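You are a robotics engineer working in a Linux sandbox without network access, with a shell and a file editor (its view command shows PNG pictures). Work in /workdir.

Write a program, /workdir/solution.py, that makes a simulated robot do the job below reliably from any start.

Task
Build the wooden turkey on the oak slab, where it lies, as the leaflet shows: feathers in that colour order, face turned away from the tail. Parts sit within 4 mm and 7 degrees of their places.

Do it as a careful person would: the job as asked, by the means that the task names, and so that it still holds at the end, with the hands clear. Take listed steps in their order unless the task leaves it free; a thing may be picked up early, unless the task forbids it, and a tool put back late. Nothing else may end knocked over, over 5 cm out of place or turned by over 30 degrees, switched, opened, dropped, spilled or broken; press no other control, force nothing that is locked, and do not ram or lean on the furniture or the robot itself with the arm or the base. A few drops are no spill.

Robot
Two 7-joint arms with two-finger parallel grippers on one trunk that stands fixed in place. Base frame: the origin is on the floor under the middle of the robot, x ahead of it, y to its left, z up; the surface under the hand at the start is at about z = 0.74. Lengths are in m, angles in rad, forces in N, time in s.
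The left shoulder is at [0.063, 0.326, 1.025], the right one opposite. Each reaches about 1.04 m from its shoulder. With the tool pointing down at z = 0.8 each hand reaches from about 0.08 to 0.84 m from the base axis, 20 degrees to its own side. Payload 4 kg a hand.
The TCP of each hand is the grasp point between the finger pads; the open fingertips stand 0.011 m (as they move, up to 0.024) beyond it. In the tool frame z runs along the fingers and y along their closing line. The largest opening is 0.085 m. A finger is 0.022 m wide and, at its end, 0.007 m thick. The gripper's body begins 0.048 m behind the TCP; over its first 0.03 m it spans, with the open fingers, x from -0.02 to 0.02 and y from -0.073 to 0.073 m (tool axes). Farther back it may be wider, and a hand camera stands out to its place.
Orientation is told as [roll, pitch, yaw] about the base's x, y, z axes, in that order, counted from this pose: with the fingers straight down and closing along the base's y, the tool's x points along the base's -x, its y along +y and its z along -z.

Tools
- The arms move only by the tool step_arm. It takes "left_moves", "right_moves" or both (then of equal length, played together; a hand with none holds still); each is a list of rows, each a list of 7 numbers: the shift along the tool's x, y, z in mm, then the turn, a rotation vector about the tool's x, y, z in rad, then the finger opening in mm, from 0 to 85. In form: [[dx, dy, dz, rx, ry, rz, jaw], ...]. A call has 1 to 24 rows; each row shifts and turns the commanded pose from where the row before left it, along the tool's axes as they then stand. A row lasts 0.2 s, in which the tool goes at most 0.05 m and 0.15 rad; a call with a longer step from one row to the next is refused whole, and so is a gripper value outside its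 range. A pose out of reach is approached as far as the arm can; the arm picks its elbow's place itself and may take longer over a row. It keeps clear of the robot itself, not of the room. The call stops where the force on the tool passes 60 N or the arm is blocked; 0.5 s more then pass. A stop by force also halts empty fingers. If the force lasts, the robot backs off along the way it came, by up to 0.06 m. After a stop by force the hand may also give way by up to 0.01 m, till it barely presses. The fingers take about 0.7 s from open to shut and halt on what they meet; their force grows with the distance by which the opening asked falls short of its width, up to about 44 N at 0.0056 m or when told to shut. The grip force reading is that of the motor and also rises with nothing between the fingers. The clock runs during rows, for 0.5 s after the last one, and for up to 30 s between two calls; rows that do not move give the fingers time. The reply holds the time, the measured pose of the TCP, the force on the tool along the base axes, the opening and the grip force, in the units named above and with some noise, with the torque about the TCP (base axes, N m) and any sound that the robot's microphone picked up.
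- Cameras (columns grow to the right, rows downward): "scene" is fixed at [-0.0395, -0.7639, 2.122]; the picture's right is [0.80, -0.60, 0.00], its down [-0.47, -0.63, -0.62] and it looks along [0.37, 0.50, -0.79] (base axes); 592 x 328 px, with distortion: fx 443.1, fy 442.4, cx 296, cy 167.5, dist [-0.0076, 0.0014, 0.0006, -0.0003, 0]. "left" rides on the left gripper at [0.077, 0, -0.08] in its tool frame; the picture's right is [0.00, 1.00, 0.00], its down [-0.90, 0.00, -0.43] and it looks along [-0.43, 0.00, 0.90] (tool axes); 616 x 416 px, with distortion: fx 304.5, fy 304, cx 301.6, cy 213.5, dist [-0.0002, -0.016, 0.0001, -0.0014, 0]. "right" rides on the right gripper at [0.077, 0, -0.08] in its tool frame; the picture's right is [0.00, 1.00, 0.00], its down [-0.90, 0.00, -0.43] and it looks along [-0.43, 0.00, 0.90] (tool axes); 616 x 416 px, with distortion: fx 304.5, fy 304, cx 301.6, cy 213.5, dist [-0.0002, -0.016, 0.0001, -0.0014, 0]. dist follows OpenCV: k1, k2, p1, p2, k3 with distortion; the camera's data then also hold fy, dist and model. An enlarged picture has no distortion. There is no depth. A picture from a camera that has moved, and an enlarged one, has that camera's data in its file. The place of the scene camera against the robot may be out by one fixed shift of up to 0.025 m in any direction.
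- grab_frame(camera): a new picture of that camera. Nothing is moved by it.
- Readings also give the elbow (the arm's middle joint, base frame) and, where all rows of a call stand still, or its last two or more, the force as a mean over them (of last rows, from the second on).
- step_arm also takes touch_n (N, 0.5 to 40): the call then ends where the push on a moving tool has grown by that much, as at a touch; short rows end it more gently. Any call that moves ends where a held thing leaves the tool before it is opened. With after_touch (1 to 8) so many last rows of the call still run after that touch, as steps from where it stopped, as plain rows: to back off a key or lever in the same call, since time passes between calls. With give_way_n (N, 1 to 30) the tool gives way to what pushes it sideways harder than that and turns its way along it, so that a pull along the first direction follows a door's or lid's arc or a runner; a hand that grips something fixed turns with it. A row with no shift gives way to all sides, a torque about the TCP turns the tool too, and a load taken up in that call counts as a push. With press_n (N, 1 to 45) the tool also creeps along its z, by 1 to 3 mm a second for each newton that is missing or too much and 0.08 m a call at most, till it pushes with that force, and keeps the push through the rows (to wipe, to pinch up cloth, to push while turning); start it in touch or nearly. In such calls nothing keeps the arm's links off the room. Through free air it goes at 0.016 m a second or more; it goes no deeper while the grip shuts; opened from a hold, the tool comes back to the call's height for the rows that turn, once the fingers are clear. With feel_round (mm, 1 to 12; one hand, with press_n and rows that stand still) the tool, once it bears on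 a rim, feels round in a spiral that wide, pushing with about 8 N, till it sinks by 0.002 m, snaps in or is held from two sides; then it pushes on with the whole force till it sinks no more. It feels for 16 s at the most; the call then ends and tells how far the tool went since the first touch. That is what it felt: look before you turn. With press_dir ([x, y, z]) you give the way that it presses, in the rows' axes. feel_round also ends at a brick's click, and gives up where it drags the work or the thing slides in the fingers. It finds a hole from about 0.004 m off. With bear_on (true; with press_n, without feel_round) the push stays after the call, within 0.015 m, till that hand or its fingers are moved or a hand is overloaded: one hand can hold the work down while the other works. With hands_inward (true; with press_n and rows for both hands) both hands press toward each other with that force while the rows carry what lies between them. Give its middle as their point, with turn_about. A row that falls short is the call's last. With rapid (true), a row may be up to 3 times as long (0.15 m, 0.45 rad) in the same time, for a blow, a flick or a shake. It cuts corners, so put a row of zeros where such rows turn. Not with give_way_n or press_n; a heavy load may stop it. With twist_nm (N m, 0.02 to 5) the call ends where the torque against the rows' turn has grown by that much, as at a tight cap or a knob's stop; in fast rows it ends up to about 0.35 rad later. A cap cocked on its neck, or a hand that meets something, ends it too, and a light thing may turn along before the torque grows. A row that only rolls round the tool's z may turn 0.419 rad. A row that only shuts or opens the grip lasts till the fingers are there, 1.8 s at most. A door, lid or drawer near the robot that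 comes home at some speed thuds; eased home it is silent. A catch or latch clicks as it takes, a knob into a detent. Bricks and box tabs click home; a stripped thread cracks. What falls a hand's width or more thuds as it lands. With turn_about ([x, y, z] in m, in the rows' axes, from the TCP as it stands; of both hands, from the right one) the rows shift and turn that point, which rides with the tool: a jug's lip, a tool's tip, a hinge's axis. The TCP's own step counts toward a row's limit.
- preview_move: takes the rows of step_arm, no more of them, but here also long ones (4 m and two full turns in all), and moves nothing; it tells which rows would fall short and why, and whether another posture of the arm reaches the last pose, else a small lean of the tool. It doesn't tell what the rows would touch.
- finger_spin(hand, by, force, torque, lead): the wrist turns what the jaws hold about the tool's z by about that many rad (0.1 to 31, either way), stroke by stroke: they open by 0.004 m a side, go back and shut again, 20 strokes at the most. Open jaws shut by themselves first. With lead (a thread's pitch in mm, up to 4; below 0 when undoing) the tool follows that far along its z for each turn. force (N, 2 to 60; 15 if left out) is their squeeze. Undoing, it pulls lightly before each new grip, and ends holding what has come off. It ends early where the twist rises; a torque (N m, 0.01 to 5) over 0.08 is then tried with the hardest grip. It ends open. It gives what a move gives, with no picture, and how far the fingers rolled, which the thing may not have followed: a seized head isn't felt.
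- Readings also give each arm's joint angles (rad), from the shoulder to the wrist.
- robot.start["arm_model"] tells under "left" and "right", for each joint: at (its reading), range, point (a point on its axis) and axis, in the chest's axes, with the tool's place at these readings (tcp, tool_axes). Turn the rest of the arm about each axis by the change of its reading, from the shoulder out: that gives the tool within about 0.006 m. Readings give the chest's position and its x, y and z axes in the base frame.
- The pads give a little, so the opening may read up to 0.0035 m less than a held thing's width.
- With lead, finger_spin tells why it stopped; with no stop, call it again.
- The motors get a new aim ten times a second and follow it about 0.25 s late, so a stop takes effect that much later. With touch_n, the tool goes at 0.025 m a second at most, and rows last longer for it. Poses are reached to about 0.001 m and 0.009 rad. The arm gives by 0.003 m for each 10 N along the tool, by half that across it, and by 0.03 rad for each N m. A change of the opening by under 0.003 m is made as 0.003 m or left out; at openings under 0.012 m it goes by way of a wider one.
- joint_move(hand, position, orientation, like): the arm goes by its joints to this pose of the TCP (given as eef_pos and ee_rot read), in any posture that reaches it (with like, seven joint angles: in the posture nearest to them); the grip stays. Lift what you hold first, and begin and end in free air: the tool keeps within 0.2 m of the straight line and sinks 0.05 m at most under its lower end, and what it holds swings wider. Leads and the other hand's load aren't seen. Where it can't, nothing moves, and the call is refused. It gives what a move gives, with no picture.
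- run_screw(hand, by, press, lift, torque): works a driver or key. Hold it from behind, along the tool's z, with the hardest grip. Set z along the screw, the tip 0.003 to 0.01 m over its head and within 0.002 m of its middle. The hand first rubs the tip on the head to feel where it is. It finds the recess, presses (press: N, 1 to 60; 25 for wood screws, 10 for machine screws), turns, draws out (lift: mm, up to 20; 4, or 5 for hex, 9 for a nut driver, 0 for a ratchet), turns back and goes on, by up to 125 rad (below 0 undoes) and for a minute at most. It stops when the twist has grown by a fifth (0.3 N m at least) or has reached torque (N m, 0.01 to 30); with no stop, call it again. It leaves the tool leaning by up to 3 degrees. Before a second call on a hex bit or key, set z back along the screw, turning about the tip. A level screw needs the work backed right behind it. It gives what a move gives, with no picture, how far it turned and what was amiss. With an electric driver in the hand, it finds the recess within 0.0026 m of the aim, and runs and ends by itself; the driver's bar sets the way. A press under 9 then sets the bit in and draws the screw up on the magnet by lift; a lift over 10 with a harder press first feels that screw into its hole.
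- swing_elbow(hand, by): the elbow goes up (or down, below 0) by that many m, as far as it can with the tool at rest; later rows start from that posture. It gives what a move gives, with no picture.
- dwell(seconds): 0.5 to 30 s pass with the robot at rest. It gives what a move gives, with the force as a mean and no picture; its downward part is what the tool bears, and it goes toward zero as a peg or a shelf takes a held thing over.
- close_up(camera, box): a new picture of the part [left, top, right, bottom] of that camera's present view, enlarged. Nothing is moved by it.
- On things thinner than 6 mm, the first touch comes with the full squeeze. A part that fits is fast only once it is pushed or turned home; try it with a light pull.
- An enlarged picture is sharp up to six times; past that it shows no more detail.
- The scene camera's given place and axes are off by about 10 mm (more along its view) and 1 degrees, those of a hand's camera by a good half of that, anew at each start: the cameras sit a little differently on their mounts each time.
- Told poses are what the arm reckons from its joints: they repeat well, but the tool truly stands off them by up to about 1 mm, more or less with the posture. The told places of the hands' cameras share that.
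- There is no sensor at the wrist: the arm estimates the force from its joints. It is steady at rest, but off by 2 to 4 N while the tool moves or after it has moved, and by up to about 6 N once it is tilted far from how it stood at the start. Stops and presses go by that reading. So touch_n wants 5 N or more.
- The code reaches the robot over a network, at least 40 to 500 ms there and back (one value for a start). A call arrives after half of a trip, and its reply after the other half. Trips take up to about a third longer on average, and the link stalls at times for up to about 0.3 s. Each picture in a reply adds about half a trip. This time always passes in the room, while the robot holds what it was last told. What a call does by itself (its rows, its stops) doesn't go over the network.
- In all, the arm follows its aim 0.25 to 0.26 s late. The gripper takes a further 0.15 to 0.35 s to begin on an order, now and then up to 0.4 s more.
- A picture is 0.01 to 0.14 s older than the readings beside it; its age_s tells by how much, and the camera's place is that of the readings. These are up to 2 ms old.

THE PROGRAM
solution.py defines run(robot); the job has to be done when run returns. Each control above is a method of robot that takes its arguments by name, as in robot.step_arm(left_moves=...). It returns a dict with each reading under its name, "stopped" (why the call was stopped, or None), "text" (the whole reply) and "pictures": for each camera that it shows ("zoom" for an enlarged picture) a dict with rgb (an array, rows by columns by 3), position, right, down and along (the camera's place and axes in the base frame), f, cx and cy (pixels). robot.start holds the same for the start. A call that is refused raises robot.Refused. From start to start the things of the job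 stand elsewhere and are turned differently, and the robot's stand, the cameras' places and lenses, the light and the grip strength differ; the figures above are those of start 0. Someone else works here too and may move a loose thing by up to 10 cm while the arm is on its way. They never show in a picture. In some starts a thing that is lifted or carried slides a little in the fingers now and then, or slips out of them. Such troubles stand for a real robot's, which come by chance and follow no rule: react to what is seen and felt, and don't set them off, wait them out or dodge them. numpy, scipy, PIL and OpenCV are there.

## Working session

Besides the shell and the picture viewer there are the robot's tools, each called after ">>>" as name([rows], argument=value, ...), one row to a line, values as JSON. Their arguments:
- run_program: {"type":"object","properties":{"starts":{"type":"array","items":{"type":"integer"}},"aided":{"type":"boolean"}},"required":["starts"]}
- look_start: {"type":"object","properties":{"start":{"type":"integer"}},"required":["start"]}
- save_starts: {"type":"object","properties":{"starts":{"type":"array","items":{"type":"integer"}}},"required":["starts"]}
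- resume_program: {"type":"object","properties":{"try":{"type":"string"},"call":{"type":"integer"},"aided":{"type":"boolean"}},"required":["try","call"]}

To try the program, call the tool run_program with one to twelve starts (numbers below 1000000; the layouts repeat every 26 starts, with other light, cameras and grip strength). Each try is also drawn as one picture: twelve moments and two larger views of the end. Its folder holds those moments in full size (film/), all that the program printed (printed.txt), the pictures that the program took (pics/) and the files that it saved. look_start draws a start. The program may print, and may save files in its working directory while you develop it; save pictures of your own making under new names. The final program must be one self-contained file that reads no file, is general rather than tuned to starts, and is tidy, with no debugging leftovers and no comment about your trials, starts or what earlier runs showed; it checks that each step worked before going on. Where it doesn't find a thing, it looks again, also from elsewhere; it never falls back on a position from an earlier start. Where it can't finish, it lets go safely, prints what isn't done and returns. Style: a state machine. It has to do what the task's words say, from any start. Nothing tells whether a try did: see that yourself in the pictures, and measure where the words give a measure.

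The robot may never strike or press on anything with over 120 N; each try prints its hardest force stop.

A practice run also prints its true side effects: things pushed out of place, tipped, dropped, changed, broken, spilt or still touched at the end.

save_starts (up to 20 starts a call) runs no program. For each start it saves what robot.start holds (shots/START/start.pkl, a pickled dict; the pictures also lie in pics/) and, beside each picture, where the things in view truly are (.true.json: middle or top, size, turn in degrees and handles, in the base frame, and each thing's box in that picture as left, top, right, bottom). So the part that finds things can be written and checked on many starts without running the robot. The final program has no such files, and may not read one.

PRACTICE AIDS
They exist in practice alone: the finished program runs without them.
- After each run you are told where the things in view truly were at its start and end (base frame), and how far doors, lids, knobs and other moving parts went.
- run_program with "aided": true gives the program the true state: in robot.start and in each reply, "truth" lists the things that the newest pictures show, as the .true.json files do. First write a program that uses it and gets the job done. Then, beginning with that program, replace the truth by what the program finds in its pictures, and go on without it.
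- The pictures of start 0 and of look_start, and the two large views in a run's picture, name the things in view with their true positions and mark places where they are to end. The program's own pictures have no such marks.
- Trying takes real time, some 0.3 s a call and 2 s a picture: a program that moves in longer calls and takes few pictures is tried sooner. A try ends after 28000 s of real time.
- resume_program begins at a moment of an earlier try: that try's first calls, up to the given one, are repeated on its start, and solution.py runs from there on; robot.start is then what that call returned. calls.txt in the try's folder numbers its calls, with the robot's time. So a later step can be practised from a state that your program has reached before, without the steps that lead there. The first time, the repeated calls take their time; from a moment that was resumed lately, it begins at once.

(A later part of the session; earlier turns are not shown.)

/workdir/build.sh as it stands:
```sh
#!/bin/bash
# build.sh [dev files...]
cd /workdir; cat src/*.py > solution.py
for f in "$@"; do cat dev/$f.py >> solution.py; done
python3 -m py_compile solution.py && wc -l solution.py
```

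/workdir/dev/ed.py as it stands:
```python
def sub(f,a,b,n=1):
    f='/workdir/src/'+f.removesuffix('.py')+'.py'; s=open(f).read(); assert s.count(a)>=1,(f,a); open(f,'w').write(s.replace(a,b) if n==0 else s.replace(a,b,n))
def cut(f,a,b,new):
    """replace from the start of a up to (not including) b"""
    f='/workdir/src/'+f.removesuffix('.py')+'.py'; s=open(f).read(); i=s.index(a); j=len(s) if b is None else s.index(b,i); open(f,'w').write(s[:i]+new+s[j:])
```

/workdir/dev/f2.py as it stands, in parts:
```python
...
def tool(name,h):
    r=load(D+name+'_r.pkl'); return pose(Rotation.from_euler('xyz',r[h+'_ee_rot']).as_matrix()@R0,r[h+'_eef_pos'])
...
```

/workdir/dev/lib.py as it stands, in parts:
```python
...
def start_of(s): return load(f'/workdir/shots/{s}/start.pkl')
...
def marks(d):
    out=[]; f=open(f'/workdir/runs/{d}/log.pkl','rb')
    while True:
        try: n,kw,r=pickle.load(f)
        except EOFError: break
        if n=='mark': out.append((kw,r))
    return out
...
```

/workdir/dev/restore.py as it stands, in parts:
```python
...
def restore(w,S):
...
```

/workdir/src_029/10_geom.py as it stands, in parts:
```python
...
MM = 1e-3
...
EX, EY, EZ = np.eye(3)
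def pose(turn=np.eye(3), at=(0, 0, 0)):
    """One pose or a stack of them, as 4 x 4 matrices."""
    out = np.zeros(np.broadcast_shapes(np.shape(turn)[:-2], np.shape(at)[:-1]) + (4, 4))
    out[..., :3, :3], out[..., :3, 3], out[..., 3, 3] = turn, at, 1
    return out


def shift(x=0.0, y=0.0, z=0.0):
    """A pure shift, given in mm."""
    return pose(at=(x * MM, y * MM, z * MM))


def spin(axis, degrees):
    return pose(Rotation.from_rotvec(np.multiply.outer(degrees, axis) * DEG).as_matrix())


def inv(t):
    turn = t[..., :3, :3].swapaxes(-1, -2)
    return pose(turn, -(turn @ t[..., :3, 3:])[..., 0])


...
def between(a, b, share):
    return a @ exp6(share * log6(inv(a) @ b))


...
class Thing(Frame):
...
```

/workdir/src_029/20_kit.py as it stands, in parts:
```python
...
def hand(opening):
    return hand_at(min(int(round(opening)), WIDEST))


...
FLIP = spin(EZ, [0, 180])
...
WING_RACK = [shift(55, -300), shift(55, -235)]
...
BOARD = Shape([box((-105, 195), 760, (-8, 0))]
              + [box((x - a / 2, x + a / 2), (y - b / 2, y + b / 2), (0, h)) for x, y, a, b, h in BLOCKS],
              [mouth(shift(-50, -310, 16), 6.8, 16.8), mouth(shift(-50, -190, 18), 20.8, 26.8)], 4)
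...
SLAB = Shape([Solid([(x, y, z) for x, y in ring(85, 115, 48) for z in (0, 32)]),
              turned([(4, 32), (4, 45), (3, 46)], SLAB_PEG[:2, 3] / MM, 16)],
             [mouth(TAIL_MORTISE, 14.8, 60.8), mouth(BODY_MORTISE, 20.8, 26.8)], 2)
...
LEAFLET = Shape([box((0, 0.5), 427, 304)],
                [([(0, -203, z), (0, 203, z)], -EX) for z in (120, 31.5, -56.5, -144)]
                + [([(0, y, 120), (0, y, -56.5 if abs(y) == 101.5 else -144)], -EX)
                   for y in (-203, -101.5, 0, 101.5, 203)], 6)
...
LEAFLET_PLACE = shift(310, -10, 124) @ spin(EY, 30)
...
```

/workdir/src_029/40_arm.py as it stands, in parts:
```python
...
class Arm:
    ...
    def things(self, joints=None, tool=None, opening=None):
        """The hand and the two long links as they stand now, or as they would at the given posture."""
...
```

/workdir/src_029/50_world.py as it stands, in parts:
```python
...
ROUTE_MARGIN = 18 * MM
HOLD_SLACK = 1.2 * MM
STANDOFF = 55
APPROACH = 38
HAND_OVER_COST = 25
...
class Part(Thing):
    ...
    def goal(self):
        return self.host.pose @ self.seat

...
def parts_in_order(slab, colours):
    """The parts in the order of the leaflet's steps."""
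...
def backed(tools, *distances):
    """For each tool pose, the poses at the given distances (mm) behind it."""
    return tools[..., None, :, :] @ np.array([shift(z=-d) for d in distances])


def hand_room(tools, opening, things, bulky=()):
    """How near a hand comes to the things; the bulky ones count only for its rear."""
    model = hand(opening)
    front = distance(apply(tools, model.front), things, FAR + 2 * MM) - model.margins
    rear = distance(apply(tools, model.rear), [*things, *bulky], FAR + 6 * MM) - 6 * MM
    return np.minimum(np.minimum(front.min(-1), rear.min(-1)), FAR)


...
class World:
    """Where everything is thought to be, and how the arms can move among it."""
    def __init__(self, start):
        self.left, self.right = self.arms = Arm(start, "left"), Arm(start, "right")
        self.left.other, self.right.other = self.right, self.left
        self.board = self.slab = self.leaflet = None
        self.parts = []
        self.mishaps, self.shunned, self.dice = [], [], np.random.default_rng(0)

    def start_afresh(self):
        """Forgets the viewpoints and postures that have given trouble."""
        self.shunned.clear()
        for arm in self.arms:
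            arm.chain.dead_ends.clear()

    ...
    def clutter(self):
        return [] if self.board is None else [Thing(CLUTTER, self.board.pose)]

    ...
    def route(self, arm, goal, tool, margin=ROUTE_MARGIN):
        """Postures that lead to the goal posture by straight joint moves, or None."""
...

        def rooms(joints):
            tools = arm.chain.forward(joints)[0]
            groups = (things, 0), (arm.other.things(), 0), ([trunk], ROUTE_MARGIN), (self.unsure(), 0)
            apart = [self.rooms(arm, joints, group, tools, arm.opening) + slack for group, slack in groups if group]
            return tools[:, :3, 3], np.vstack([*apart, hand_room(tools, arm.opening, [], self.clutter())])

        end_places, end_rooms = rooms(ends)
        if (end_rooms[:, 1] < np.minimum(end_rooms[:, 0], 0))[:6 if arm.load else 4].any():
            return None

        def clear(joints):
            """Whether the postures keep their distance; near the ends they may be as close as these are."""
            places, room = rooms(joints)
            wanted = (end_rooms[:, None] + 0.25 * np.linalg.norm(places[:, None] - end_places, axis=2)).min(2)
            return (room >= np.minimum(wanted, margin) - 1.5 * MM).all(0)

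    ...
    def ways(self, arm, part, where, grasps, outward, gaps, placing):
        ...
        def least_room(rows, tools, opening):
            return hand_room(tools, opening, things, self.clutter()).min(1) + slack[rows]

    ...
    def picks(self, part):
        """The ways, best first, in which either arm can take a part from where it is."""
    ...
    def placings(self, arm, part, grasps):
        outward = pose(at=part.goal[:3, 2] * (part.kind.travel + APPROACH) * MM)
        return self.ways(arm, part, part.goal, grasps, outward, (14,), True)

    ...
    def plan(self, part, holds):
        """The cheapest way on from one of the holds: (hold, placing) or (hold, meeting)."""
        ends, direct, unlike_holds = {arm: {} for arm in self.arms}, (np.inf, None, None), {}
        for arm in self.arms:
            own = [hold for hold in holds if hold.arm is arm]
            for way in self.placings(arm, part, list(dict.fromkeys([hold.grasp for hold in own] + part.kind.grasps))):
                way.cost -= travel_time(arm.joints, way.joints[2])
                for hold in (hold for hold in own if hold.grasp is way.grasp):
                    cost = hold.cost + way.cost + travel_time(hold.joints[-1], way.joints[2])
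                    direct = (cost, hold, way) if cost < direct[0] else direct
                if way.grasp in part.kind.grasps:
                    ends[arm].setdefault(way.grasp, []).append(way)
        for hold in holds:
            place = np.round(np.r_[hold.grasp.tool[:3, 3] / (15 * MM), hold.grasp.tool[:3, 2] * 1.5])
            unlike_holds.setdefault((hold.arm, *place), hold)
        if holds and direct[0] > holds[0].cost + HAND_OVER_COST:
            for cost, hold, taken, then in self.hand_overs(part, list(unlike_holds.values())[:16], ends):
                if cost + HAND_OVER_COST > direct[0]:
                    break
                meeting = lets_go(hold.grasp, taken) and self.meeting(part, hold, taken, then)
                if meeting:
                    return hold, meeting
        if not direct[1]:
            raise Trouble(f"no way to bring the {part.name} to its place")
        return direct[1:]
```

```bash
cd /workdir; cat > dev/b160.py <<'EOF'
from lib import *
def gd(g): return f'w{g.width} c{g.cost:.1f} at{(g.tool[:3,3]/MM).round()} z{g.tool[:3,2].round(1)}'
def scene(slab=(0.59,0.125),body=(0.582,-0.099,51),head=None,s=160):
    w=World(start_of(s%26)); B=pose(at=(*slab,0.748))
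    w.board,w.slab,w.leaflet=Thing(BOARD,B),Thing(SLAB,B),Thing(LEAFLET,B@LEAFLET_PLACE)
    w.parts=parts_in_order(w.slab,['red','orange','yellow','green','yellow','orange','red'])
    for p in w.parts: p.known=True
    for p in w.parts[:8]: p.pose=p.goal; p.seated=True
    b,pk,w1,w2,h,hat=w.parts[8:]
    b.pose=pose(at=(body[0],body[1],0.748))@spin(EZ,body[2]+90)
    pk.pose=B@shift(138,-8); hat.pose=B@shift(151,106); w1.pose,w2.pose=(B@r for r in WING_RACK)
    h.pose=B@shift(205,-173,8)@spin(EY,90)@shift(z=-42)
    return w,b
if __name__=='__main__':
    w,b=scene(); th=w.things(b); names=['trunk','room','stoppers','stand','board','slab']+[q.name for q in th[6:]]
    H=w.picks(b); print(len(H))
    for h in H[:30]: print(h.arm.side,gd(h.grasp),round(h.cost,1),h.opening)
    for a in w.arms:
        print('placings',a.side)
        for p in w.placings(a,b,b.kind.grasps): print('   ',gd(p.grasp),round(p.cost,1))
    try: print(w.plan(b,H))
    except Trouble as e: print(e)
    for g in b.kind.grasps:
      if g.tool[2,2]<0.2:
        T=b.pose@g.tool; r=[hand_room(T,min(g.width+7,85),[t]) for t in th]; i=np.argsort(r)[:2]
        print(gd(g),'dir',T[:3,2].round(1),[(names[k],round(r[k]/MM,1)) for k in i])
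EOF
cd dev; ../py b160.py 2>&1 | cut -c1-170
```

```text
53
right w36 c0.0 at[ 0.  0. 81.] z[ 0.  0. -1.] 1.1 60
right w36 c0.2 at[ 0.  7. 80.] z[ 0.  -0.3 -1. ] 1.3 60
right w36 c0.2 at[ 0. -7. 80.] z[ 0.   0.3 -1. ] 1.8 60
right w36 c0.3 at[ 0. 14. 77.] z[ 0.  -0.5 -0.9] 2.6 60
left w36 c0.0 at[ 0.  0. 81.] z[ 0.  0. -1.] 3.0 60
left w36 c0.2 at[ 0. -7. 80.] z[ 0.   0.3 -1. ] 3.1 60
right w36 c2.0 at[ 0.  0. 95.] z[ 0.  0. -1.] 3.1 60
right w36 c2.2 at[ 0. 11. 93.] z[ 0.  -0.3 -1. ] 3.3 60
left w36 c0.2 at[ 0.  7. 80.] z[ 0.  -0.3 -1. ] 3.3 60
left w36 c0.3 at[ 0. 14. 77.] z[ 0.  -0.5 -0.9] 3.6 60
right w36 c0.5 at[ 0. 20. 73.] z[ 0.  -0.7 -0.7] 3.7 60
right w36 c2.2 at[  0. -11.  93.] z[ 0.   0.3 -1. ] 3.8 60
right w84 c2.0 at[-7.  0. 72.] z[ 0.  0. -1.] 4.0 108
right w36 c0.0 at[ 0.  0. 81.] z[ 0.  0. -1.] 4.0 60
right w36 c0.2 at[ 0. -7. 80.] z[ 0.   0.3 -1. ] 4.3 60
right w36 c2.3 at[ 0. 21. 89.] z[ 0.  -0.5 -0.9] 4.5 60
right w84 c2.3 at[-7.  5. 72.] z[ 0.  -0.3 -1. ] 4.6 108
right w84 c2.3 at[-7. -5. 72.] z[ 0.   0.3 -1. ] 4.7 108
right w36 c0.7 at[ 0. 24. 67.] z[ 0.  -0.9 -0.5] 4.9 60
left w36 c2.0 at[ 0.  0. 95.] z[ 0.  0. -1.] 5.0 60
left w36 c2.2 at[  0. -11.  93.] z[ 0.   0.3 -1. ] 5.1 60
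left w36 c2.2 at[ 0. 11. 93.] z[ 0.  -0.3 -1. ] 5.3 60
left w36 c2.3 at[ 0. 21. 89.] z[ 0.  -0.5 -0.9] 5.7 60
right w36 c2.5 at[ 0. 29. 82.] z[ 0.  -0.7 -0.7] 5.7 60
right w84 c3.0 at[ -7. -14.  67.] z[ 0.   0.7 -0.7] 5.8 108
right w36 c2.0 at[ 0.  0. 95.] z[ 0.  0. -1.] 5.8 60
left w84 c2.0 at[-7.  0. 72.] z[ 0.  0. -1.] 6.1 108
left w36 c0.0 at[ 0.  0. 81.] z[ 0.  0. -1.] 6.1 60
right w36 c0.3 at[  0. -14.  77.] z[ 0.   0.5 -0.9] 6.2 60
left w84 c2.7 at[ -7. -10.  70.] z[ 0.   0.5 -0.9] 6.3 108
placings left
    w84 c2.3 at[-7. -5. 72.] z[ 0.   0.3 -1. ] 7.9
    w84 c2.0 at[-7.  0. 72.] z[ 0.  0. -1.] 7.9
    w84 c2.7 at[ -7. -10.  70.] z[ 0.   0.5 -0.9] 8.2
    w84 c3.0 at[ -7. -14.  67.] z[ 0.   0.7 -0.7] 9.2
    w84 c3.0 at[-7. 14. 67.] z[ 0.  -0.7 -0.7] 12.9
    w84 c2.7 at[-7. 10. 70.] z[ 0.  -0.5 -0.9] 13.5
    w84 c2.3 at[-7.  5. 72.] z[ 0.  -0.3 -1. ] 17.5
placings right
    w84 c3.0 at[ -7. -14.  67.] z[ 0.   0.7 -0.7] 8.0
    w84 c2.0 at[-7.  0. 72.] z[ 0.  0. -1.] 11.4
    w84 c2.3 at[-7. -5. 72.] z[ 0.   0.3 -1. ] 11.8
    w84 c2.7 at[ -7. -10.  70.] z[ 0.   0.5 -0.9] 17.1
(Way(arm=<lib.Arm object at 0x7f2b7d7d42f0>, grasp=Grasp(tool=array([[-1.  ,  0.  ,  0.  , -0.01],
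       [ 0.  ,  0.87,  0.5 , -0.01],
       [ 0.  ,  0.5 , -0.87,  0.07],
       [ 0.  ,  0.  ,  0.  ,  1.  ]]), width=84, cost=2.6666666666666665), path=array([[[-0.78,  0.55,  0.31,  0.55],
        [ 0.63,  0.67,  0.39, -0.12],
        [ 0.  ,  0.5 , -0.87,  0.87],
        [ 0.  ,  0.  ,  0.  ,  1.  ]],

       [[-0.78,  0.55,  0.31,  0.57],
        [ 0.63,  0.67,  0.39, -0.1 ],
        [ 0.  ,  0.5 , -0.87,  0.82],
        [ 0.  ,  0.  ,  0.  ,  1.  ]],

       [[-0.78,  0.55,  0.31,  0.57],
        [ 0.63,  0.67,  0.39, -0.1 ],
        [ 0.  ,  0.5 , -0.87,  0.86],
        [ 0.  ,  0.  ,  0.  ,  1.  ]]]), joints=array([[0.97, 1.17, 0.  , 0.57, 0.5 , 1.56, 2.81],
       [0.93, 1.19, 0.  , 0.69, 0.51, 1.42, 2.78],
       [0.93, 1.15, 0.  , 0.65, 0.51, 1.5 , 2.82]]), opening=np.int64(108), cost=np.float64(6.2722322810895434)), Way(arm=<lib.Arm object at 0x7f2b7d7d42f0>, grasp=Grasp(
       [ 0.  ,  0.87,  0.5 , -0.01],
       [ 0.  ,  0.5 , -0.87,  0.07],
       [ 0.  ,  0.  ,  0.  ,  1.  ]]), width=84, cost=2.6666666666666665), path=array([[[-1.  ,  0.  ,  0.  ,  0.56],
        [ 0.  ,  0.87,  0.5 ,  0.09],
        [ 0.  ,  0.5 , -0.87,  0.88],
        [ 0.  ,  0.  ,  0.  ,  1.  ]],

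       [[-1.  ,  0.  ,  0.  ,  0.56],
        [ 0.  ,  0.87,  0.5 ,  0.12],
        [ 0.  ,  0.5 , -0.87,  0.83],
        [ 0.  ,  0.  ,  0.  ,  1.  ]],

       [[-1.  ,  0.  ,  0.  ,  0.56],
        [ 0.  ,  0.87,  0.5 ,  0.12],
        [ 0.  ,  0.5 , -0.87,  0.89],
        [ 0.  ,  0.  ,  0.  ,  1.  ]]]), joints=array([[0.67, 0.97, 0.  , 0.98, 0.4 , 1.54, 2.39],
       [0.63, 0.98, 0.  , 1.11, 0.42, 1.39, 2.36],
       [0.63, 0.92, 0.  , 1.06, 0.42, 1.5 , 2.41]]), opening=np.int64(98), cost=np.float64(5.666666666666647)))
w36 c1.0 at[ 0. 28. 53.] z[ 0. -1. -0.] dir [ 0.6  0.8 -0. ] [('room', np.float64(-46.0)), ('board', np.float64(-8.9))]
w36 c3.0 at[ 0. 42. 53.] z[ 0. -1. -0.] dir [ 0.6  0.8 -0. ] [('room', np.float64(-46.0)), ('board', np.float64(-8.9))]
w36 c0.8 at[ 0. 27. 60.] z[ 0.  -1.  -0.3] dir [ 0.6  0.8 -0.3] [('room', np.float64(-14.7)), ('board', np.float64(-9.9))]
w36 c2.8 at[ 0. 40. 64.] z[ 0.  -1.  -0.3] dir [ 0.6  0.8 -0.3] [('room', np.float64(-11.1)), ('board', np.float64(-9.7))]
w36 c0.7 at[ 0. 24. 67.] z[ 0.  -0.9 -0.5] dir [ 0.5  0.7 -0.5] [('board', np.float64(12.4)), ('trunk', np.float64(20.0))]
w36 c2.7 at[ 0. 36. 74.] z[ 0.  -0.9 -0.5] dir [ 0.5  0.7 -0.5] [('board', np.float64(19.7)), ('trunk', np.float64(20.0))]
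w36 c0.5 at[ 0. 20. 73.] z[ 0.  -0.7 -0.7] dir [ 0.4  0.5 -0.7] [('trunk', np.float64(20.0)), ('room', np.float64(20.0))]
w36 c2.5 at[ 0. 29. 82.] z[ 0.  -0.7 -0.7] dir [ 0.4  0.5 -0.7] [('trunk', np.float64(20.0)), ('room', np.float64(20.0))]
w36 c0.3 at[ 0. 14. 77.] z[ 0.  -0.5 -0.9] dir [ 0.3  0.4 -0.9] [('trunk', np.float64(20.0)), ('room', np.float64(20.0))]
w36 c2.3 at[ 0. 21. 89.] z[ 0.  -0.5 -0.9] dir [ 0.3  0.4 -0.9] [('trunk', np.float64(20.0)), ('room', np.float64(20.0))]
w36 c0.2 at[ 0.  7. 80.] z[ 0.  -0.3 -1. ] dir [ 0.2  0.2 -1. ] [('trunk', np.float64(20.0)), ('room', np.float64(20.0))]
w36 c2.2 at[ 0. 11. 93.] z[ 0.  -0.3 -1. ] dir [ 0.2  0.2 -1. ] [('trunk', np.float64(20.0)), ('room', np.float64(20.0))]
w36 c0.0 at[ 0.  0. 81.] z[ 0.  0. -1.] dir [ 0.  0. -1.] [('wing', np.float64(17.0)), ('trunk', np.float64(20.0))]
w36 c2.0 at[ 0.  0. 95.] z[ 0.  0. -1.] dir [ 0.  0. -1.] [('trunk', np.float64(20.0)), ('room', np.float64(20.0))]
w36 c0.2 at[ 0. -7. 80.] z[ 0.   0.3 -1. ] dir [-0.2 -0.2 -1. ] [('red feather', np.float64(9.7)), ('wing', np.float64(10.0))]
w36 c2.2 at[  0. -11.  93.] z[ 0.   0.3 -1. ] dir [-0.2 -0.2 -1. ] [('red feather', np.float64(11.4)), ('wing', np.float64(19.9))]
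w36 c0.3 at[  0. -14.  77.] z[ 0.   0.5 -0.9] dir [-0.3 -0.4 -0.9] [('red feather', np.float64(-4.5)), ('wing', np.float64(7.6))]
w36 c2.3 at[  0. -21.  89.] z[ 0.   0.5 -0.9] dir [-0.3 -0.4 -0.9] [('red feather', np.float64(-4.3)), ('orange feather', np.float64(11.0))]
w36 c0.5 at[  0. -20.  73.] z[ 0.   0.7 -0.7] dir [-0.4 -0.5 -0.7] [('orange feather', np.float64(-8.0)), ('red feather', np.float64(-6.6))]
w36 c2.5 at[  0. -29.  82.] z[ 0.   0.7 -0.7] dir [-0.4 -0.5 -0.7] [('orange feather', np.float64(-8.6)), ('red feather', np.float64(-7.0))]
w36 c0.7 at[  0. -24.  67.] z[ 0.   0.9 -0.5] dir [-0.5 -0.7 -0.5] [('orange feather', np.float64(-8.9)), ('red feather', np.float64(-7.1))]
w36 c2.7 at[  0. -36.  74.] z[ 0.   0.9 -0.5] dir [-0.5 -0.7 -0.5] [('orange feather', np.float64(-8.4)), ('red feather', np.float64(-4.7))]
w36 c0.8 at[  0. -27.  60.] z[ 0.   1.  -0.3] dir [-0.6 -0.8 -0.3] [('orange feather', np.float64(-8.0)), ('red feather', np.float64(-4.7))]
w36 c2.8 at[  0. -40.  64.] z[ 0.   1.  -0.3] dir [-0.6 -0.8 -0.3] [('orange feather', np.float64(-3.0)), ('red feather', np.float64(-1.9))]
w36 c1.0 at[  0. -28.  53.] z[ 0.  1. -0.] dir [-0.6 -0.8 -0. ] [('pumpkin', np.float64(-18.7)), ('stand', np.float64(-16.0))]
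w36 c3.0 at[  0. -42.  53.] z[ 0.  1. -0.] dir [-0.6 -0.8 -0. ] [('stand', np.float64(-23.6)), ('pumpkin', np.float64(-18.7))]
w26 c4.0 at[-16.   0.   4.] z[ 1.  0. -0.] dir [-0.8  0.6 -0. ] [('room', np.float64(-95.0)), ('board', np.float64(-11.8))]
w26 c4.0 at[16.  0.  4.] z[-1.  0. -0.] dir [ 0.8 -0.6 -0. ] [('room', np.float64(-50.0)), ('board', np.float64(-10.5))]
w84 c3.0 at[-7. 14. 67.] z[ 0.  -0.7 -0.7] dir [ 0.4  0.5 -0.7] [('board', np.float64(11.4)), ('trunk', np.float64(20.0))]
w84 c2.7 at[-7. 10. 70.] z[ 0.  -0.5 -0.9] dir [ 0.3  0.4 -0.9] [('board', np.float64(19.8)), ('trunk', np.float64(20.0))]
w84 c2.3 at[-7.  5. 72.] z[ 0.  -0.3 -1. ] dir [ 0.2  0.2 -1. ] [('trunk', np.float64(20.0)), ('room', np.float64(20.0))]
w84 c2.0 at[-7.  0. 72.] z[ 0.  0. -1.] dir [ 0.  0. -1.] [('wing', np.float64(18.8)), ('trunk', np.float64(20.0))]
w84 c2.3 at[-7. -5. 72.] z[ 0.   0.3 -1. ] dir [-0.2 -0.2 -1. ] [('red feather', np.float64(9.0)), ('wing', np.float64(17.5))]
w84 c2.7 at[ -7. -10.  70.] z[ 0.   0.5 -0.9] dir [-0.3 -0.4 -0.9] [('red feather', np.float64(2.7)), ('orange feather', np.float64(12.6))]
w84 c3.0 at[ -7. -14.  67.] z[ 0.   0.7 -0.7] dir [-0.4 -0.5 -0.7] [('red feather', np.float64(-8.4)), ('orange feather', np.float64(-3.5))]
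```

```bash
cd /workdir; ls runs/029_start160/pics | tail -40 | tr '\n' ' '; python3 - <<'EOF'
import cv2,numpy as np,glob
d='/workdir/runs/029_start160/pics/'
f=[x for x in sorted(glob.glob(d+'*.png')) if int(x.split('/')[-1][:3]) in (305,307,308,310)]
print(f)
ims=[cv2.resize(cv2.imread(x),(616,416)) for x in f]
cv2.imwrite('/workdir/v/a.png',np.vstack([np.hstack(ims[:2]),np.hstack(ims[2:4])]))
EOF
```

```text
327_zoom.json 327_zoom.png 328_zoom.json 328_zoom.png 334_zoom.json 334_zoom.png 335_zoom.json 335_zoom.png 339_zoom.json 339_zoom.png 340_zoom.json 340_zoom.png 346_left.json 346_left.png 348_right.json 348_right.png 349_zoom.json 349_zoom.png 351_zoom.json 351_zoom.png 353_left.json 353_left.png 356_left.json 356_left.png 358_left.json 358_left.png 360_left.json 360_left.png 362_left.json 362_left.png 364_left.json 364_left.png 366_left.json 366_left.png 369_left.json 369_left.png 371_left.json 371_left.png 373_left.json 373_left.png ['/workdir/runs/029_start160/pics/307_zoom.png']Traceback (most recent call last):
  File "<stdin>", line 6, in <module>
    return _nx.concatenate(arrs, 1, dtype=dtype, casting=casting)
           ~~~~~~~~~~~~~~~^^^^^^^^^^^^^^^^^^^^^^^^^^^^^^^^^^^^^^^
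ValueError: need at least one array to concatenate
```

```bash
cd /workdir; ls runs/029_start160/pics | grep png | head -60 | tr '\n' ' '; sed -n 1,70p runs/029_start160/calls.txt | awk '{printf "%s:%s:%s ", $1,$2,$4}'; python3 - <<'EOF'
import cv2,numpy as np,glob
d='/workdir/runs/029_start160/pics/'
f=[x for x in sorted(glob.glob(d+'*.png')) if int(x.split('/')[-1][:3]) in (346,348,349,351)]
ims=[cv2.resize(cv2.imread(x),(616,416)) for x in f]
cv2.imwrite('/workdir/v/a.png',np.vstack([np.hstack(ims[:2]),np.hstack(ims[2:4])]))
EOF
```

```text
000_left.png 000_right.png 000_scene.png 001_left.png 002_right.png 003_scene.png 006_right.png 010_right.png 011_right.png 016_left.png 018_left.png 021_left.png 024_left.png 025_zoom.png 027_left.png 030_right.png 031_zoom.png 035_zoom.png 037_zoom.png 041_zoom.png 042_zoom.png 045_zoom.png 048_zoom.png 051_zoom.png 058_zoom.png 066_zoom.png 071_zoom.png 072_zoom.png 075_zoom.png 076_zoom.png 080_zoom.png 081_zoom.png 086_zoom.png 087_zoom.png 091_zoom.png 092_zoom.png 099_zoom.png 106_zoom.png 111_zoom.png 112_zoom.png 115_zoom.png 116_zoom.png 119_zoom.png 120_zoom.png 126_zoom.png 127_zoom.png 131_zoom.png 132_zoom.png 136_zoom.png 142_zoom.png 146_zoom.png 147_zoom.png 150_zoom.png 151_zoom.png 154_zoom.png 155_zoom.png 163_zoom.png 164_zoom.png 168_zoom.png 169_zoom.png 1:0.2:grab_frame 2:0.7:grab_frame 3:1.1:grab_frame 4:8.6:step_arm 5:8.8:grab_frame 6:15.3:step_arm 7:17.2:step_arm 8:17.6:grab_frame 9:18.1:grab_frame 10:22.5:step_arm 11:29.8:joint_move 12:30.0:grab_frame 13:33.5:step_arm 14:33.8:grab_frame 15:38.7:step_arm 16:38.9:grab_frame 17:46.0:step_arm 18:46.2:grab_frame 19:46.8:close_up 20:49.4:step_arm 21:49.7:grab_frame 22:55.1:step_arm 23:55.3:grab_frame 24:66.4:close_up 25:71.6:step_arm 26:71.9:close_up 27:75.5:step_arm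 28:75.8:close_up 29:81.7:step_arm 30:82.9:step_arm 31:83.1:close_up 32:84.2:close_up 33:88.4:step_arm 34:88.6:close_up 35:94.1:step_arm 36:94.3:close_up 37:100.4:step_arm 38:100.7:close_up 39:106.0:step_arm 40:116.6:step_arm 41:120.3:joint_move 42:122.2:joint_move 43:122.5:close_up 44:123.9:step_arm 45:126.3:step_arm 46:127.7:step_arm 47:129.7:step_arm 48:131.5:step_arm 49:131.8:close_up 50:137.8:step_arm 51:144.3:step_arm 52:145.5:step_arm 53:145.7:close_up 54:146.1:close_up 55:147.9:step_arm 56:149.9:step_arm 57:150.1:close_up 58:150.6:close_up 59:155.8:step_arm 60:157.8:step_arm 61:158.1:close_up 62:158.5:close_up 63:163.2:step_arm 64:165.2:step_arm 65:167.4:step_arm 66:167.7:close_up 67:168.1:close_up 68:170.0:step_arm 69:171.4:step_arm 70:173.5:step_arm 
```

View /workdir/v/a.png

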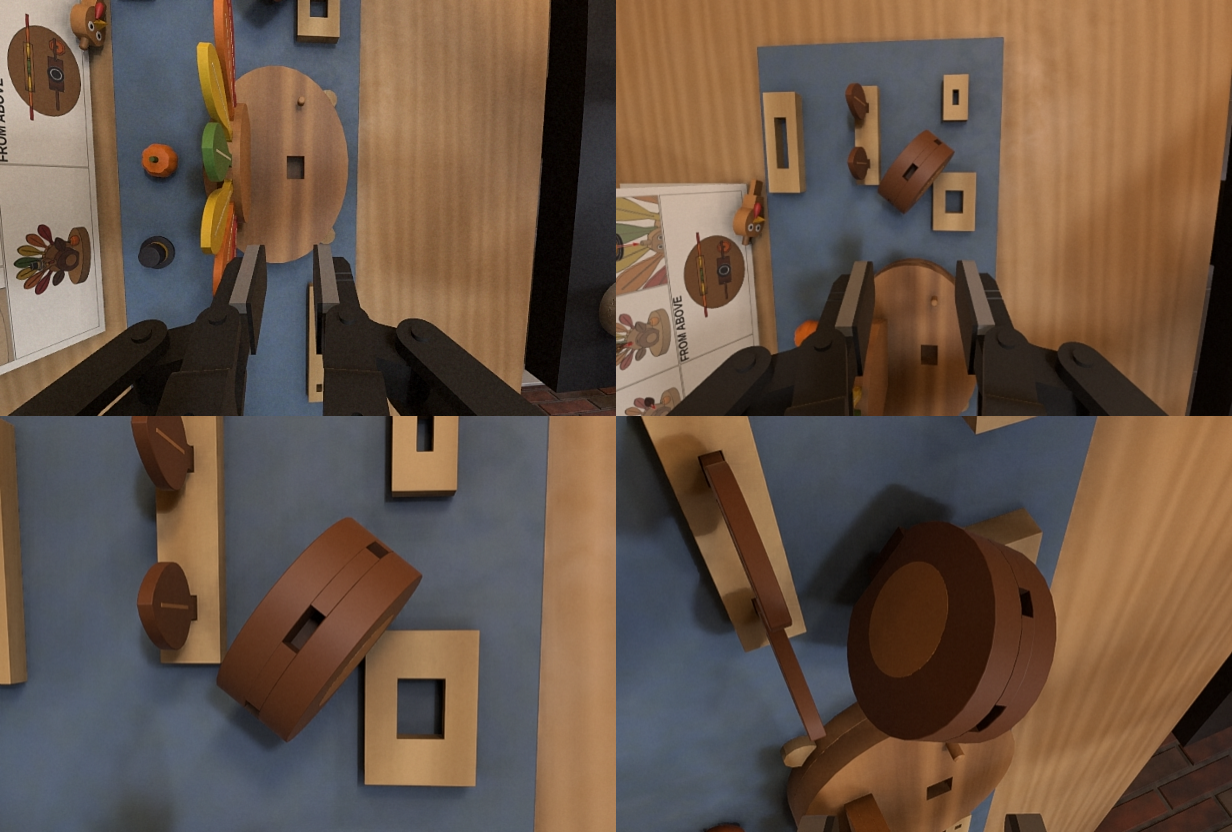

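```bash
cd /workdir; cat dev/maxt.py dev/stop1.py; ./build.sh log stop1 trace
```

```text
MAXT=40

STOP_AT=lambda s,st: st is State.PICK
2471 solution.py
```

>>> run_program(starts=[160])

```text
start 160: the program ran to its end; ended at 133 s after 47 calls; force stops 0; side effects: none; picture: runs/030_start160/film.png
truly, at the start (base frame, m): tail holder middle [0.75, -0.135, 0.807], turned -90.0 degrees; red feather middle [0.533, 0.415, 0.804], turned -90.0 degrees; orange feather middle [0.653, 0.295, 0.804], turned -90.0 degrees; yellow feather middle [0.533, 0.355, 0.804], turned -90.0 degrees; green feather middle [0.653, 0.415, 0.804], turned -90.0 degrees; yellow feather middle [0.653, 0.475, 0.804], turned -90.0 degrees; orange feather middle [0.533, 0.295, 0.804], turned -90.0 degrees; red feather middle [0.653, 0.355, 0.804], turned -90.0 degrees; turkey body middle [0.582, -0.099, 0.796], turned 51.0 degrees; turkey wing middle [0.645, -0.11, 0.789], turned -90.0 degrees; turkey wing middle [0.645, -0.175, 0.789], turned -90.0 degrees; turkey head middle [0.795, -0.048, 0.757], turned -98.0 degrees; turkey hat middle [0.741, 0.231, 0.762], turned -61.0 degrees; wooden pumpkin middle [0.728, 0.117, 0.768], turned 129.0 degrees; oak slab middle [0.59, 0.125, 0.771], turned -90.0 degrees
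truly, at the end (base frame, m): tail holder middle [0.75, -0.135, 0.807], turned -90.0 degrees; red feather middle [0.533, 0.415, 0.804], turned -90.0 degrees; orange feather middle [0.653, 0.295, 0.804], turned -90.0 degrees; yellow feather middle [0.533, 0.355, 0.804], turned -90.0 degrees; green feather middle [0.653, 0.415, 0.804], turned -90.0 degrees; yellow feather middle [0.653, 0.475, 0.804], turned -90.0 degrees; orange feather middle [0.533, 0.295, 0.804], turned -90.0 degrees; red feather middle [0.653, 0.355, 0.804], turned -90.0 degrees; turkey body middle [0.582, -0.099, 0.796], turned 51.0 degrees; turkey wing middle [0.645, -0.11, 0.789], turned -90.0 degrees; turkey wing middle [0.645, -0.175, 0.789], turned -90.0 degrees; turkey head middle [0.795, -0.048, 0.757], turned -98.0 degrees; turkey hat middle [0.741, 0.231, 0.762], turned -61.0 degrees; wooden pumpkin middle [0.728, 0.117, 0.768], turned 129.0 degrees; oak slab middle [0.59, 0.125, 0.771], turned -90.0 degrees; turkey board middle [0.635, 0.125, 0.753], turned -90.0 degrees
seated 0 sim 132 calls 47 wall 111 cpu 41
```

```bash
cd /workdir; cat runs/030_start160/trace.txt | cut -c1-160; cat > dev/b160b.py <<'EOF'
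from lib import *
S=marks('030_start160')[-1][1]
for p in S['parts'][8:]: print(p[0],p[2][:3,3]/MM,'x',p[2][:3,0],'z',p[2][:3,2],p[3])
print(S['slab'][:3,3])
EOF
cd dev; ../py b160b.py; cd ..; python3 - <<'EOF'
import cv2,numpy as np,glob
d='/workdir/runs/029_start160/pics/'
f=[x for x in sorted(glob.glob(d+'*.png')) if int(x.split('/')[-1][:3]) in (30,31,35,37,41,42,45,48,51)]
ims=[cv2.resize(cv2.imread(x),(420,284)) for x in f]
cv2.imwrite('/workdir/v/a.png',np.vstack([np.hstack(ims[i:i+3]) for i in (0,3,6)]))
EOF
```

```text
[0|0s] SURVEY None
   park right
[16|37s] READ None
[19|44s] SORT None
[21|48s] CHOOSE None
[21|48s] LOCATE None
     identify 0.93
   examine body [581.73 -97.49 794.99] True [ 0.05 -0.    1.  ]
     identify 0.84
   examine pumpkin [729.81 117.96 766.99] True [ 0.01 -0.01  1.  ]
     identify 0.94
   examine hat [740.35 219.46 774.74] True [-0.    0.01  1.  ]
     identify 0.09
   examine head [366.77 -16.91 756.65] False [0. 0. 1.]
   park right
   park left
     identify 0.89
   examine head [806.76 -48.56 767.74] True [-0.01  0.97  0.23]
[47|132s] CHOOSE None
[47|132s] PICK tail
body [580.53 -96.15 747.52] x [-0.78  0.62  0.05] z [ 0.04 -0.03  1.  ] True
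pumpkin [723.03 115.44 747.1 ] x [-0.62 -0.78  0.01] z [ 0.01 -0.    1.  ] True
wing [ 643.71 -174.51  746.65] x [ 1. -0. -0.] z [ 0. -0.  1.] True
wing [ 643.74 -109.51  746.7 ] x [ 1. -0. -0.] z [ 0. -0.  1.] True
head [797.27 -87.75 746.79] x [-0.99  0.13 -0.01] z [0.13 0.96 0.23] True
hat [737.84 231.07 747.2 ] x [ 0.82  0.58 -0.  ] z [ 0.01 -0.01  1.  ] True
[0.59 0.13 0.75]
```

View /workdir/v/a.png

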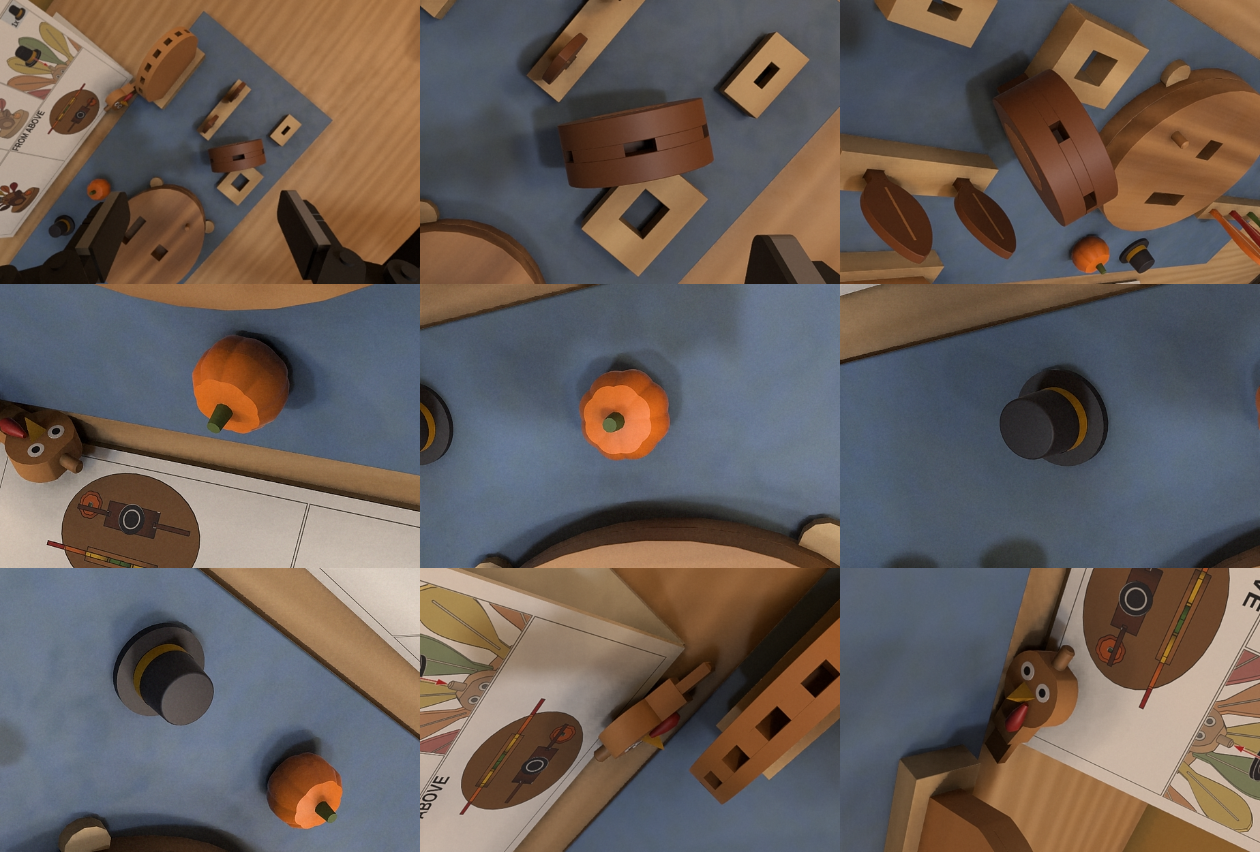

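```bash
cd /workdir/dev; cat > b160c.py <<'EOF'
from b160 import *
w,b=scene(); th=w.things(b); names=['trunk','room','stoppers','stand','board','slab']+[q.name for q in th[6:]]
for g in b.kind.grasps:
  if g.width==84:
    for turn in FLIP:
        T=b.goal@turn@g.tool; out=pose(at=b.goal[:3,2]*(17+APPROACH)*MM)
        TT=np.array([T,*backed(T,18,36,55),*[between(np.eye(4),out,s)@T for s in (.3,.6,1)]])
        r=np.array([hand_room(TT,85,[t]) for t in th]); i=r.min(1).argmin()
        print(gd(g),'x',T[:3,0].round(1),names[i],(r[i]/MM).round(1))
# how the estimates of tail and feathers stood relative to the slab when the body was picked
for d in sorted(glob.glob('/workdir/runs/027_*')):
    d=os.path.basename(d); S=next(m for k,m in marks(d) if k[0]=='PICK' and m['part']==8)
    w,b=scene(); restore(w,S); b=w.parts[8]
    rel=[(inv(w.slab.pose)@p.pose@shift(z=60 if i==0 else 100))[0,3]/MM-40 for i,p in enumerate(w.parts[:8])]
    print(d,np.round(rel,1),[len(w.placings(a,b,b.kind.grasps)) for a in w.arms],round(min(p.cost for a in w.arms for p in w.placings(a,b,b.kind.grasps)),1))
EOF
../py b160c.py 2>&1 | cut -c1-170
```

```text
w84 c3.0 at[-7. 14. 67.] z[ 0.  -0.7 -0.7] x [-1.  0.  0.] yellow feather [ 9.8 13.5 20.  20.   4.   4.   4. ]
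w84 c3.0 at[-7. 14. 67.] z[ 0.  -0.7 -0.7] x [ 1. -0.  0.] orange feather [-8.1 -8.1 -2.  -2.  -8.4 -8.4 -2. ]
w84 c2.7 at[-7. 10. 70.] z[ 0.  -0.5 -0.9] x [-1.  0.  0.] yellow feather [4. 4. 4. 4. 4. 4. 4.]
w84 c2.7 at[-7. 10. 70.] z[ 0.  -0.5 -0.9] x [ 1. -0.  0.] orange feather [-8.4 -7.3 -2.  -1.4 -2.4 -1.7 15. ]
w84 c2.3 at[-7.  5. 72.] z[ 0.  -0.3 -1. ] x [-1.  0.  0.] green feather [4.  4.  4.  9.8 4.  4.  4. ]
w84 c2.3 at[-7.  5. 72.] z[ 0.  -0.3 -1. ] x [ 1. -0.  0.] yellow feather [-8.4 -8.4 -2.  -2.  -8.4 -2.  -2. ]
w84 c2.0 at[-7.  0. 72.] z[ 0.  0. -1.] x [-1.  0.  0.] yellow feather [ 4.   4.   6.9 19.1  4.   5.6 19.1]
w84 c2.0 at[-7.  0. 72.] z[ 0.  0. -1.] x [ 1. -0.  0.] green feather [-8.4 -8.4 -2.  -2.  -8.4 -4.6 -2. ]
w84 c2.3 at[-7. -5. 72.] z[ 0.   0.3 -1. ] x [-1.  0.  0.] yellow feather [4. 4. 4. 4. 4. 4. 4.]
w84 c2.3 at[-7. -5. 72.] z[ 0.   0.3 -1. ] x [ 1. -0.  0.] yellow feather [-8.1 -8.1 -2.  -2.  -8.1 -2.  -2. ]
w84 c2.7 at[ -7. -10.  70.] z[ 0.   0.5 -0.9] x [-1.  0.  0.] orange feather [ 4.   4.   4.   4.   4.   4.  13.7]
w84 c2.7 at[ -7. -10.  70.] z[ 0.   0.5 -0.9] x [ 1. -0.  0.] yellow feather [-8.4 -4.5 -2.   0.8 -8.4 -5.9 -2. ]
w84 c3.0 at[ -7. -14.  67.] z[ 0.   0.7 -0.7] x [-1.  0.  0.] red feather [ 4.   4.   4.   8.4  4.  11.8 20. ]
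w84 c3.0 at[ -7. -14.  67.] z[ 0.   0.7 -0.7] x [ 1. -0.  0.] orange feather [-8.4 -8.4 -2.  -2.  -8.4 -8.1 -2. ]
027_start140 [-0.2  0.7  1.3  0.2  0.7  0.5  0.4  0.8] [6, 5] 7.2
027_start141 [ 0.5 -0.5 -3.  -1.5  0.2  0.6  0.8  2. ] [5, 3] 8.8
027_start142 [0.9 0.6 0.3 0.5 3.5 1.2 1.5 1. ] [6, 5] 7.0
027_start143 [ 1.7 -0.3 -1.2 -0.2  2.5  1.7  2.6  2.4] [6, 5] 9.0
027_start144 [ 0.  -0.  -0.9 -3.3  0.3 -0.7  0.5  0.5] [4, 3] 10.1
027_start145 [-0.2  0.7 -2.  -0.5 -3.   1.5  1.  -0.1] [3, 2] 12.1
027_start146 [-0.2  2.8  0.2  0.6  3.1 -0.5 -0.4 -1.4] [6, 5] 7.4
027_start147 [ 1.2 -0.6  1.3 -0.1  1.9  1.9  1.9 -0.1] [6, 5] 7.7
027_start148 [ 0.7  2.5 -0.8  0.7 -0.3 -0.4  0.8  0.6] [6, 5] 8.0
027_start149 [ 0.4  1.7  0.7  0.5 -2.3 -0.8  0.2 -0.6] [6, 5] 7.0
027_start150 [-1.   0.2 -2.4 -1.2  2.  -1.9 -0.5 -0.8] [5, 6] 10.4
027_start151 [-0.8 -0.3  0.1 -0.7 -3.5 -0.6 -0.7 -0.1] [3, 2] 8.8
```

```bash
cd /workdir/dev; python3 - <<'EOF'
from ed import *
sub('50_world','''HOLD_SLACK = 1.2 * MM
''','''HOLD_SLACK = 1.2 * MM
LEEWAY_STEP, MOST_LEEWAY = 1.5 * MM, 4.5 * MM
''')
sub('50_world','''        self.parts = []
        self.mishaps,''','''        self.parts, self.leeway = [], 0.0
        self.mishaps,''')
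sub('50_world','''        """Forgets the viewpoints and postures that have given trouble."""
        self.shunned.clear()
''','''        """Forgets the viewpoints and postures that have given trouble, and wants the full margins again."""
        self.shunned, self.leeway = [], 0.0
''')
sub('50_world','''np.minimum(end_rooms[:, 0], 0))[:6''','''np.minimum(end_rooms[:, 0], -self.leeway))[:6''')
sub('50_world','''self.clutter()).min(1) + slack[rows]''','''self.clutter()).min(1) + slack[rows] + self.leeway''')
sub('50_world','''        """The cheapest way on from one of the holds: (hold, placing) or (hold, meeting)."""''','''        """The cheapest way on from one of the holds: (hold, placing) or (hold, meeting).

        Where there is none, the next try may use up more of the margins round the hand.
        """''')
sub('50_world','''        if not direct[1]:
            raise''','''        if not direct[1]:
            self.leeway = min(self.leeway + LEEWAY_STEP, MOST_LEEWAY)
            raise''')
EOF
cat > b160d.py <<'EOF'
from b160 import *
for lean in (2,3,4,5,6,7):
    w,b=scene()
    for p in w.parts[1:8]: p.pose=shift(-lean)@p.pose
    for k in range(5):
        try: h,pl=w.plan(b,w.picks(b))
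        except Trouble: continue
        a=h.arm; a.load=b; a.hold=inv(h.grasp.tool); a.grasp=h.grasp; a.joints=h.joints[2]; a.pose=h.path[2]; a.opening=84
        print(lean,'tries',k,gd(h.grasp),a.side,type(pl).__name__,'route',w.route(a,pl.joints[2],pl.path[2]) is not None); break
    else: print(lean,'none')
EOF
../py b160d.py
```

```text
2 tries 0 w84 c2.7 at[ -7. -10.  70.] z[ 0.   0.5 -0.9] left Way route True
3 tries 0 w84 c2.7 at[ -7. -10.  70.] z[ 0.   0.5 -0.9] left Way route True
4 tries 1 w84 c2.7 at[ -7. -10.  70.] z[ 0.   0.5 -0.9] left Way route True
5 tries 2 w84 c2.7 at[ -7. -10.  70.] z[ 0.   0.5 -0.9] left Way route True
6 tries 2 w84 c2.7 at[ -7. -10.  70.] z[ 0.   0.5 -0.9] left Way route True
7 tries 3 w84 c2.7 at[ -7. -10.  70.] z[ 0.   0.5 -0.9] left Way route True
```

```bash
cd /workdir; ./build.sh log maxt trace
```

```text
2476 solution.py
```

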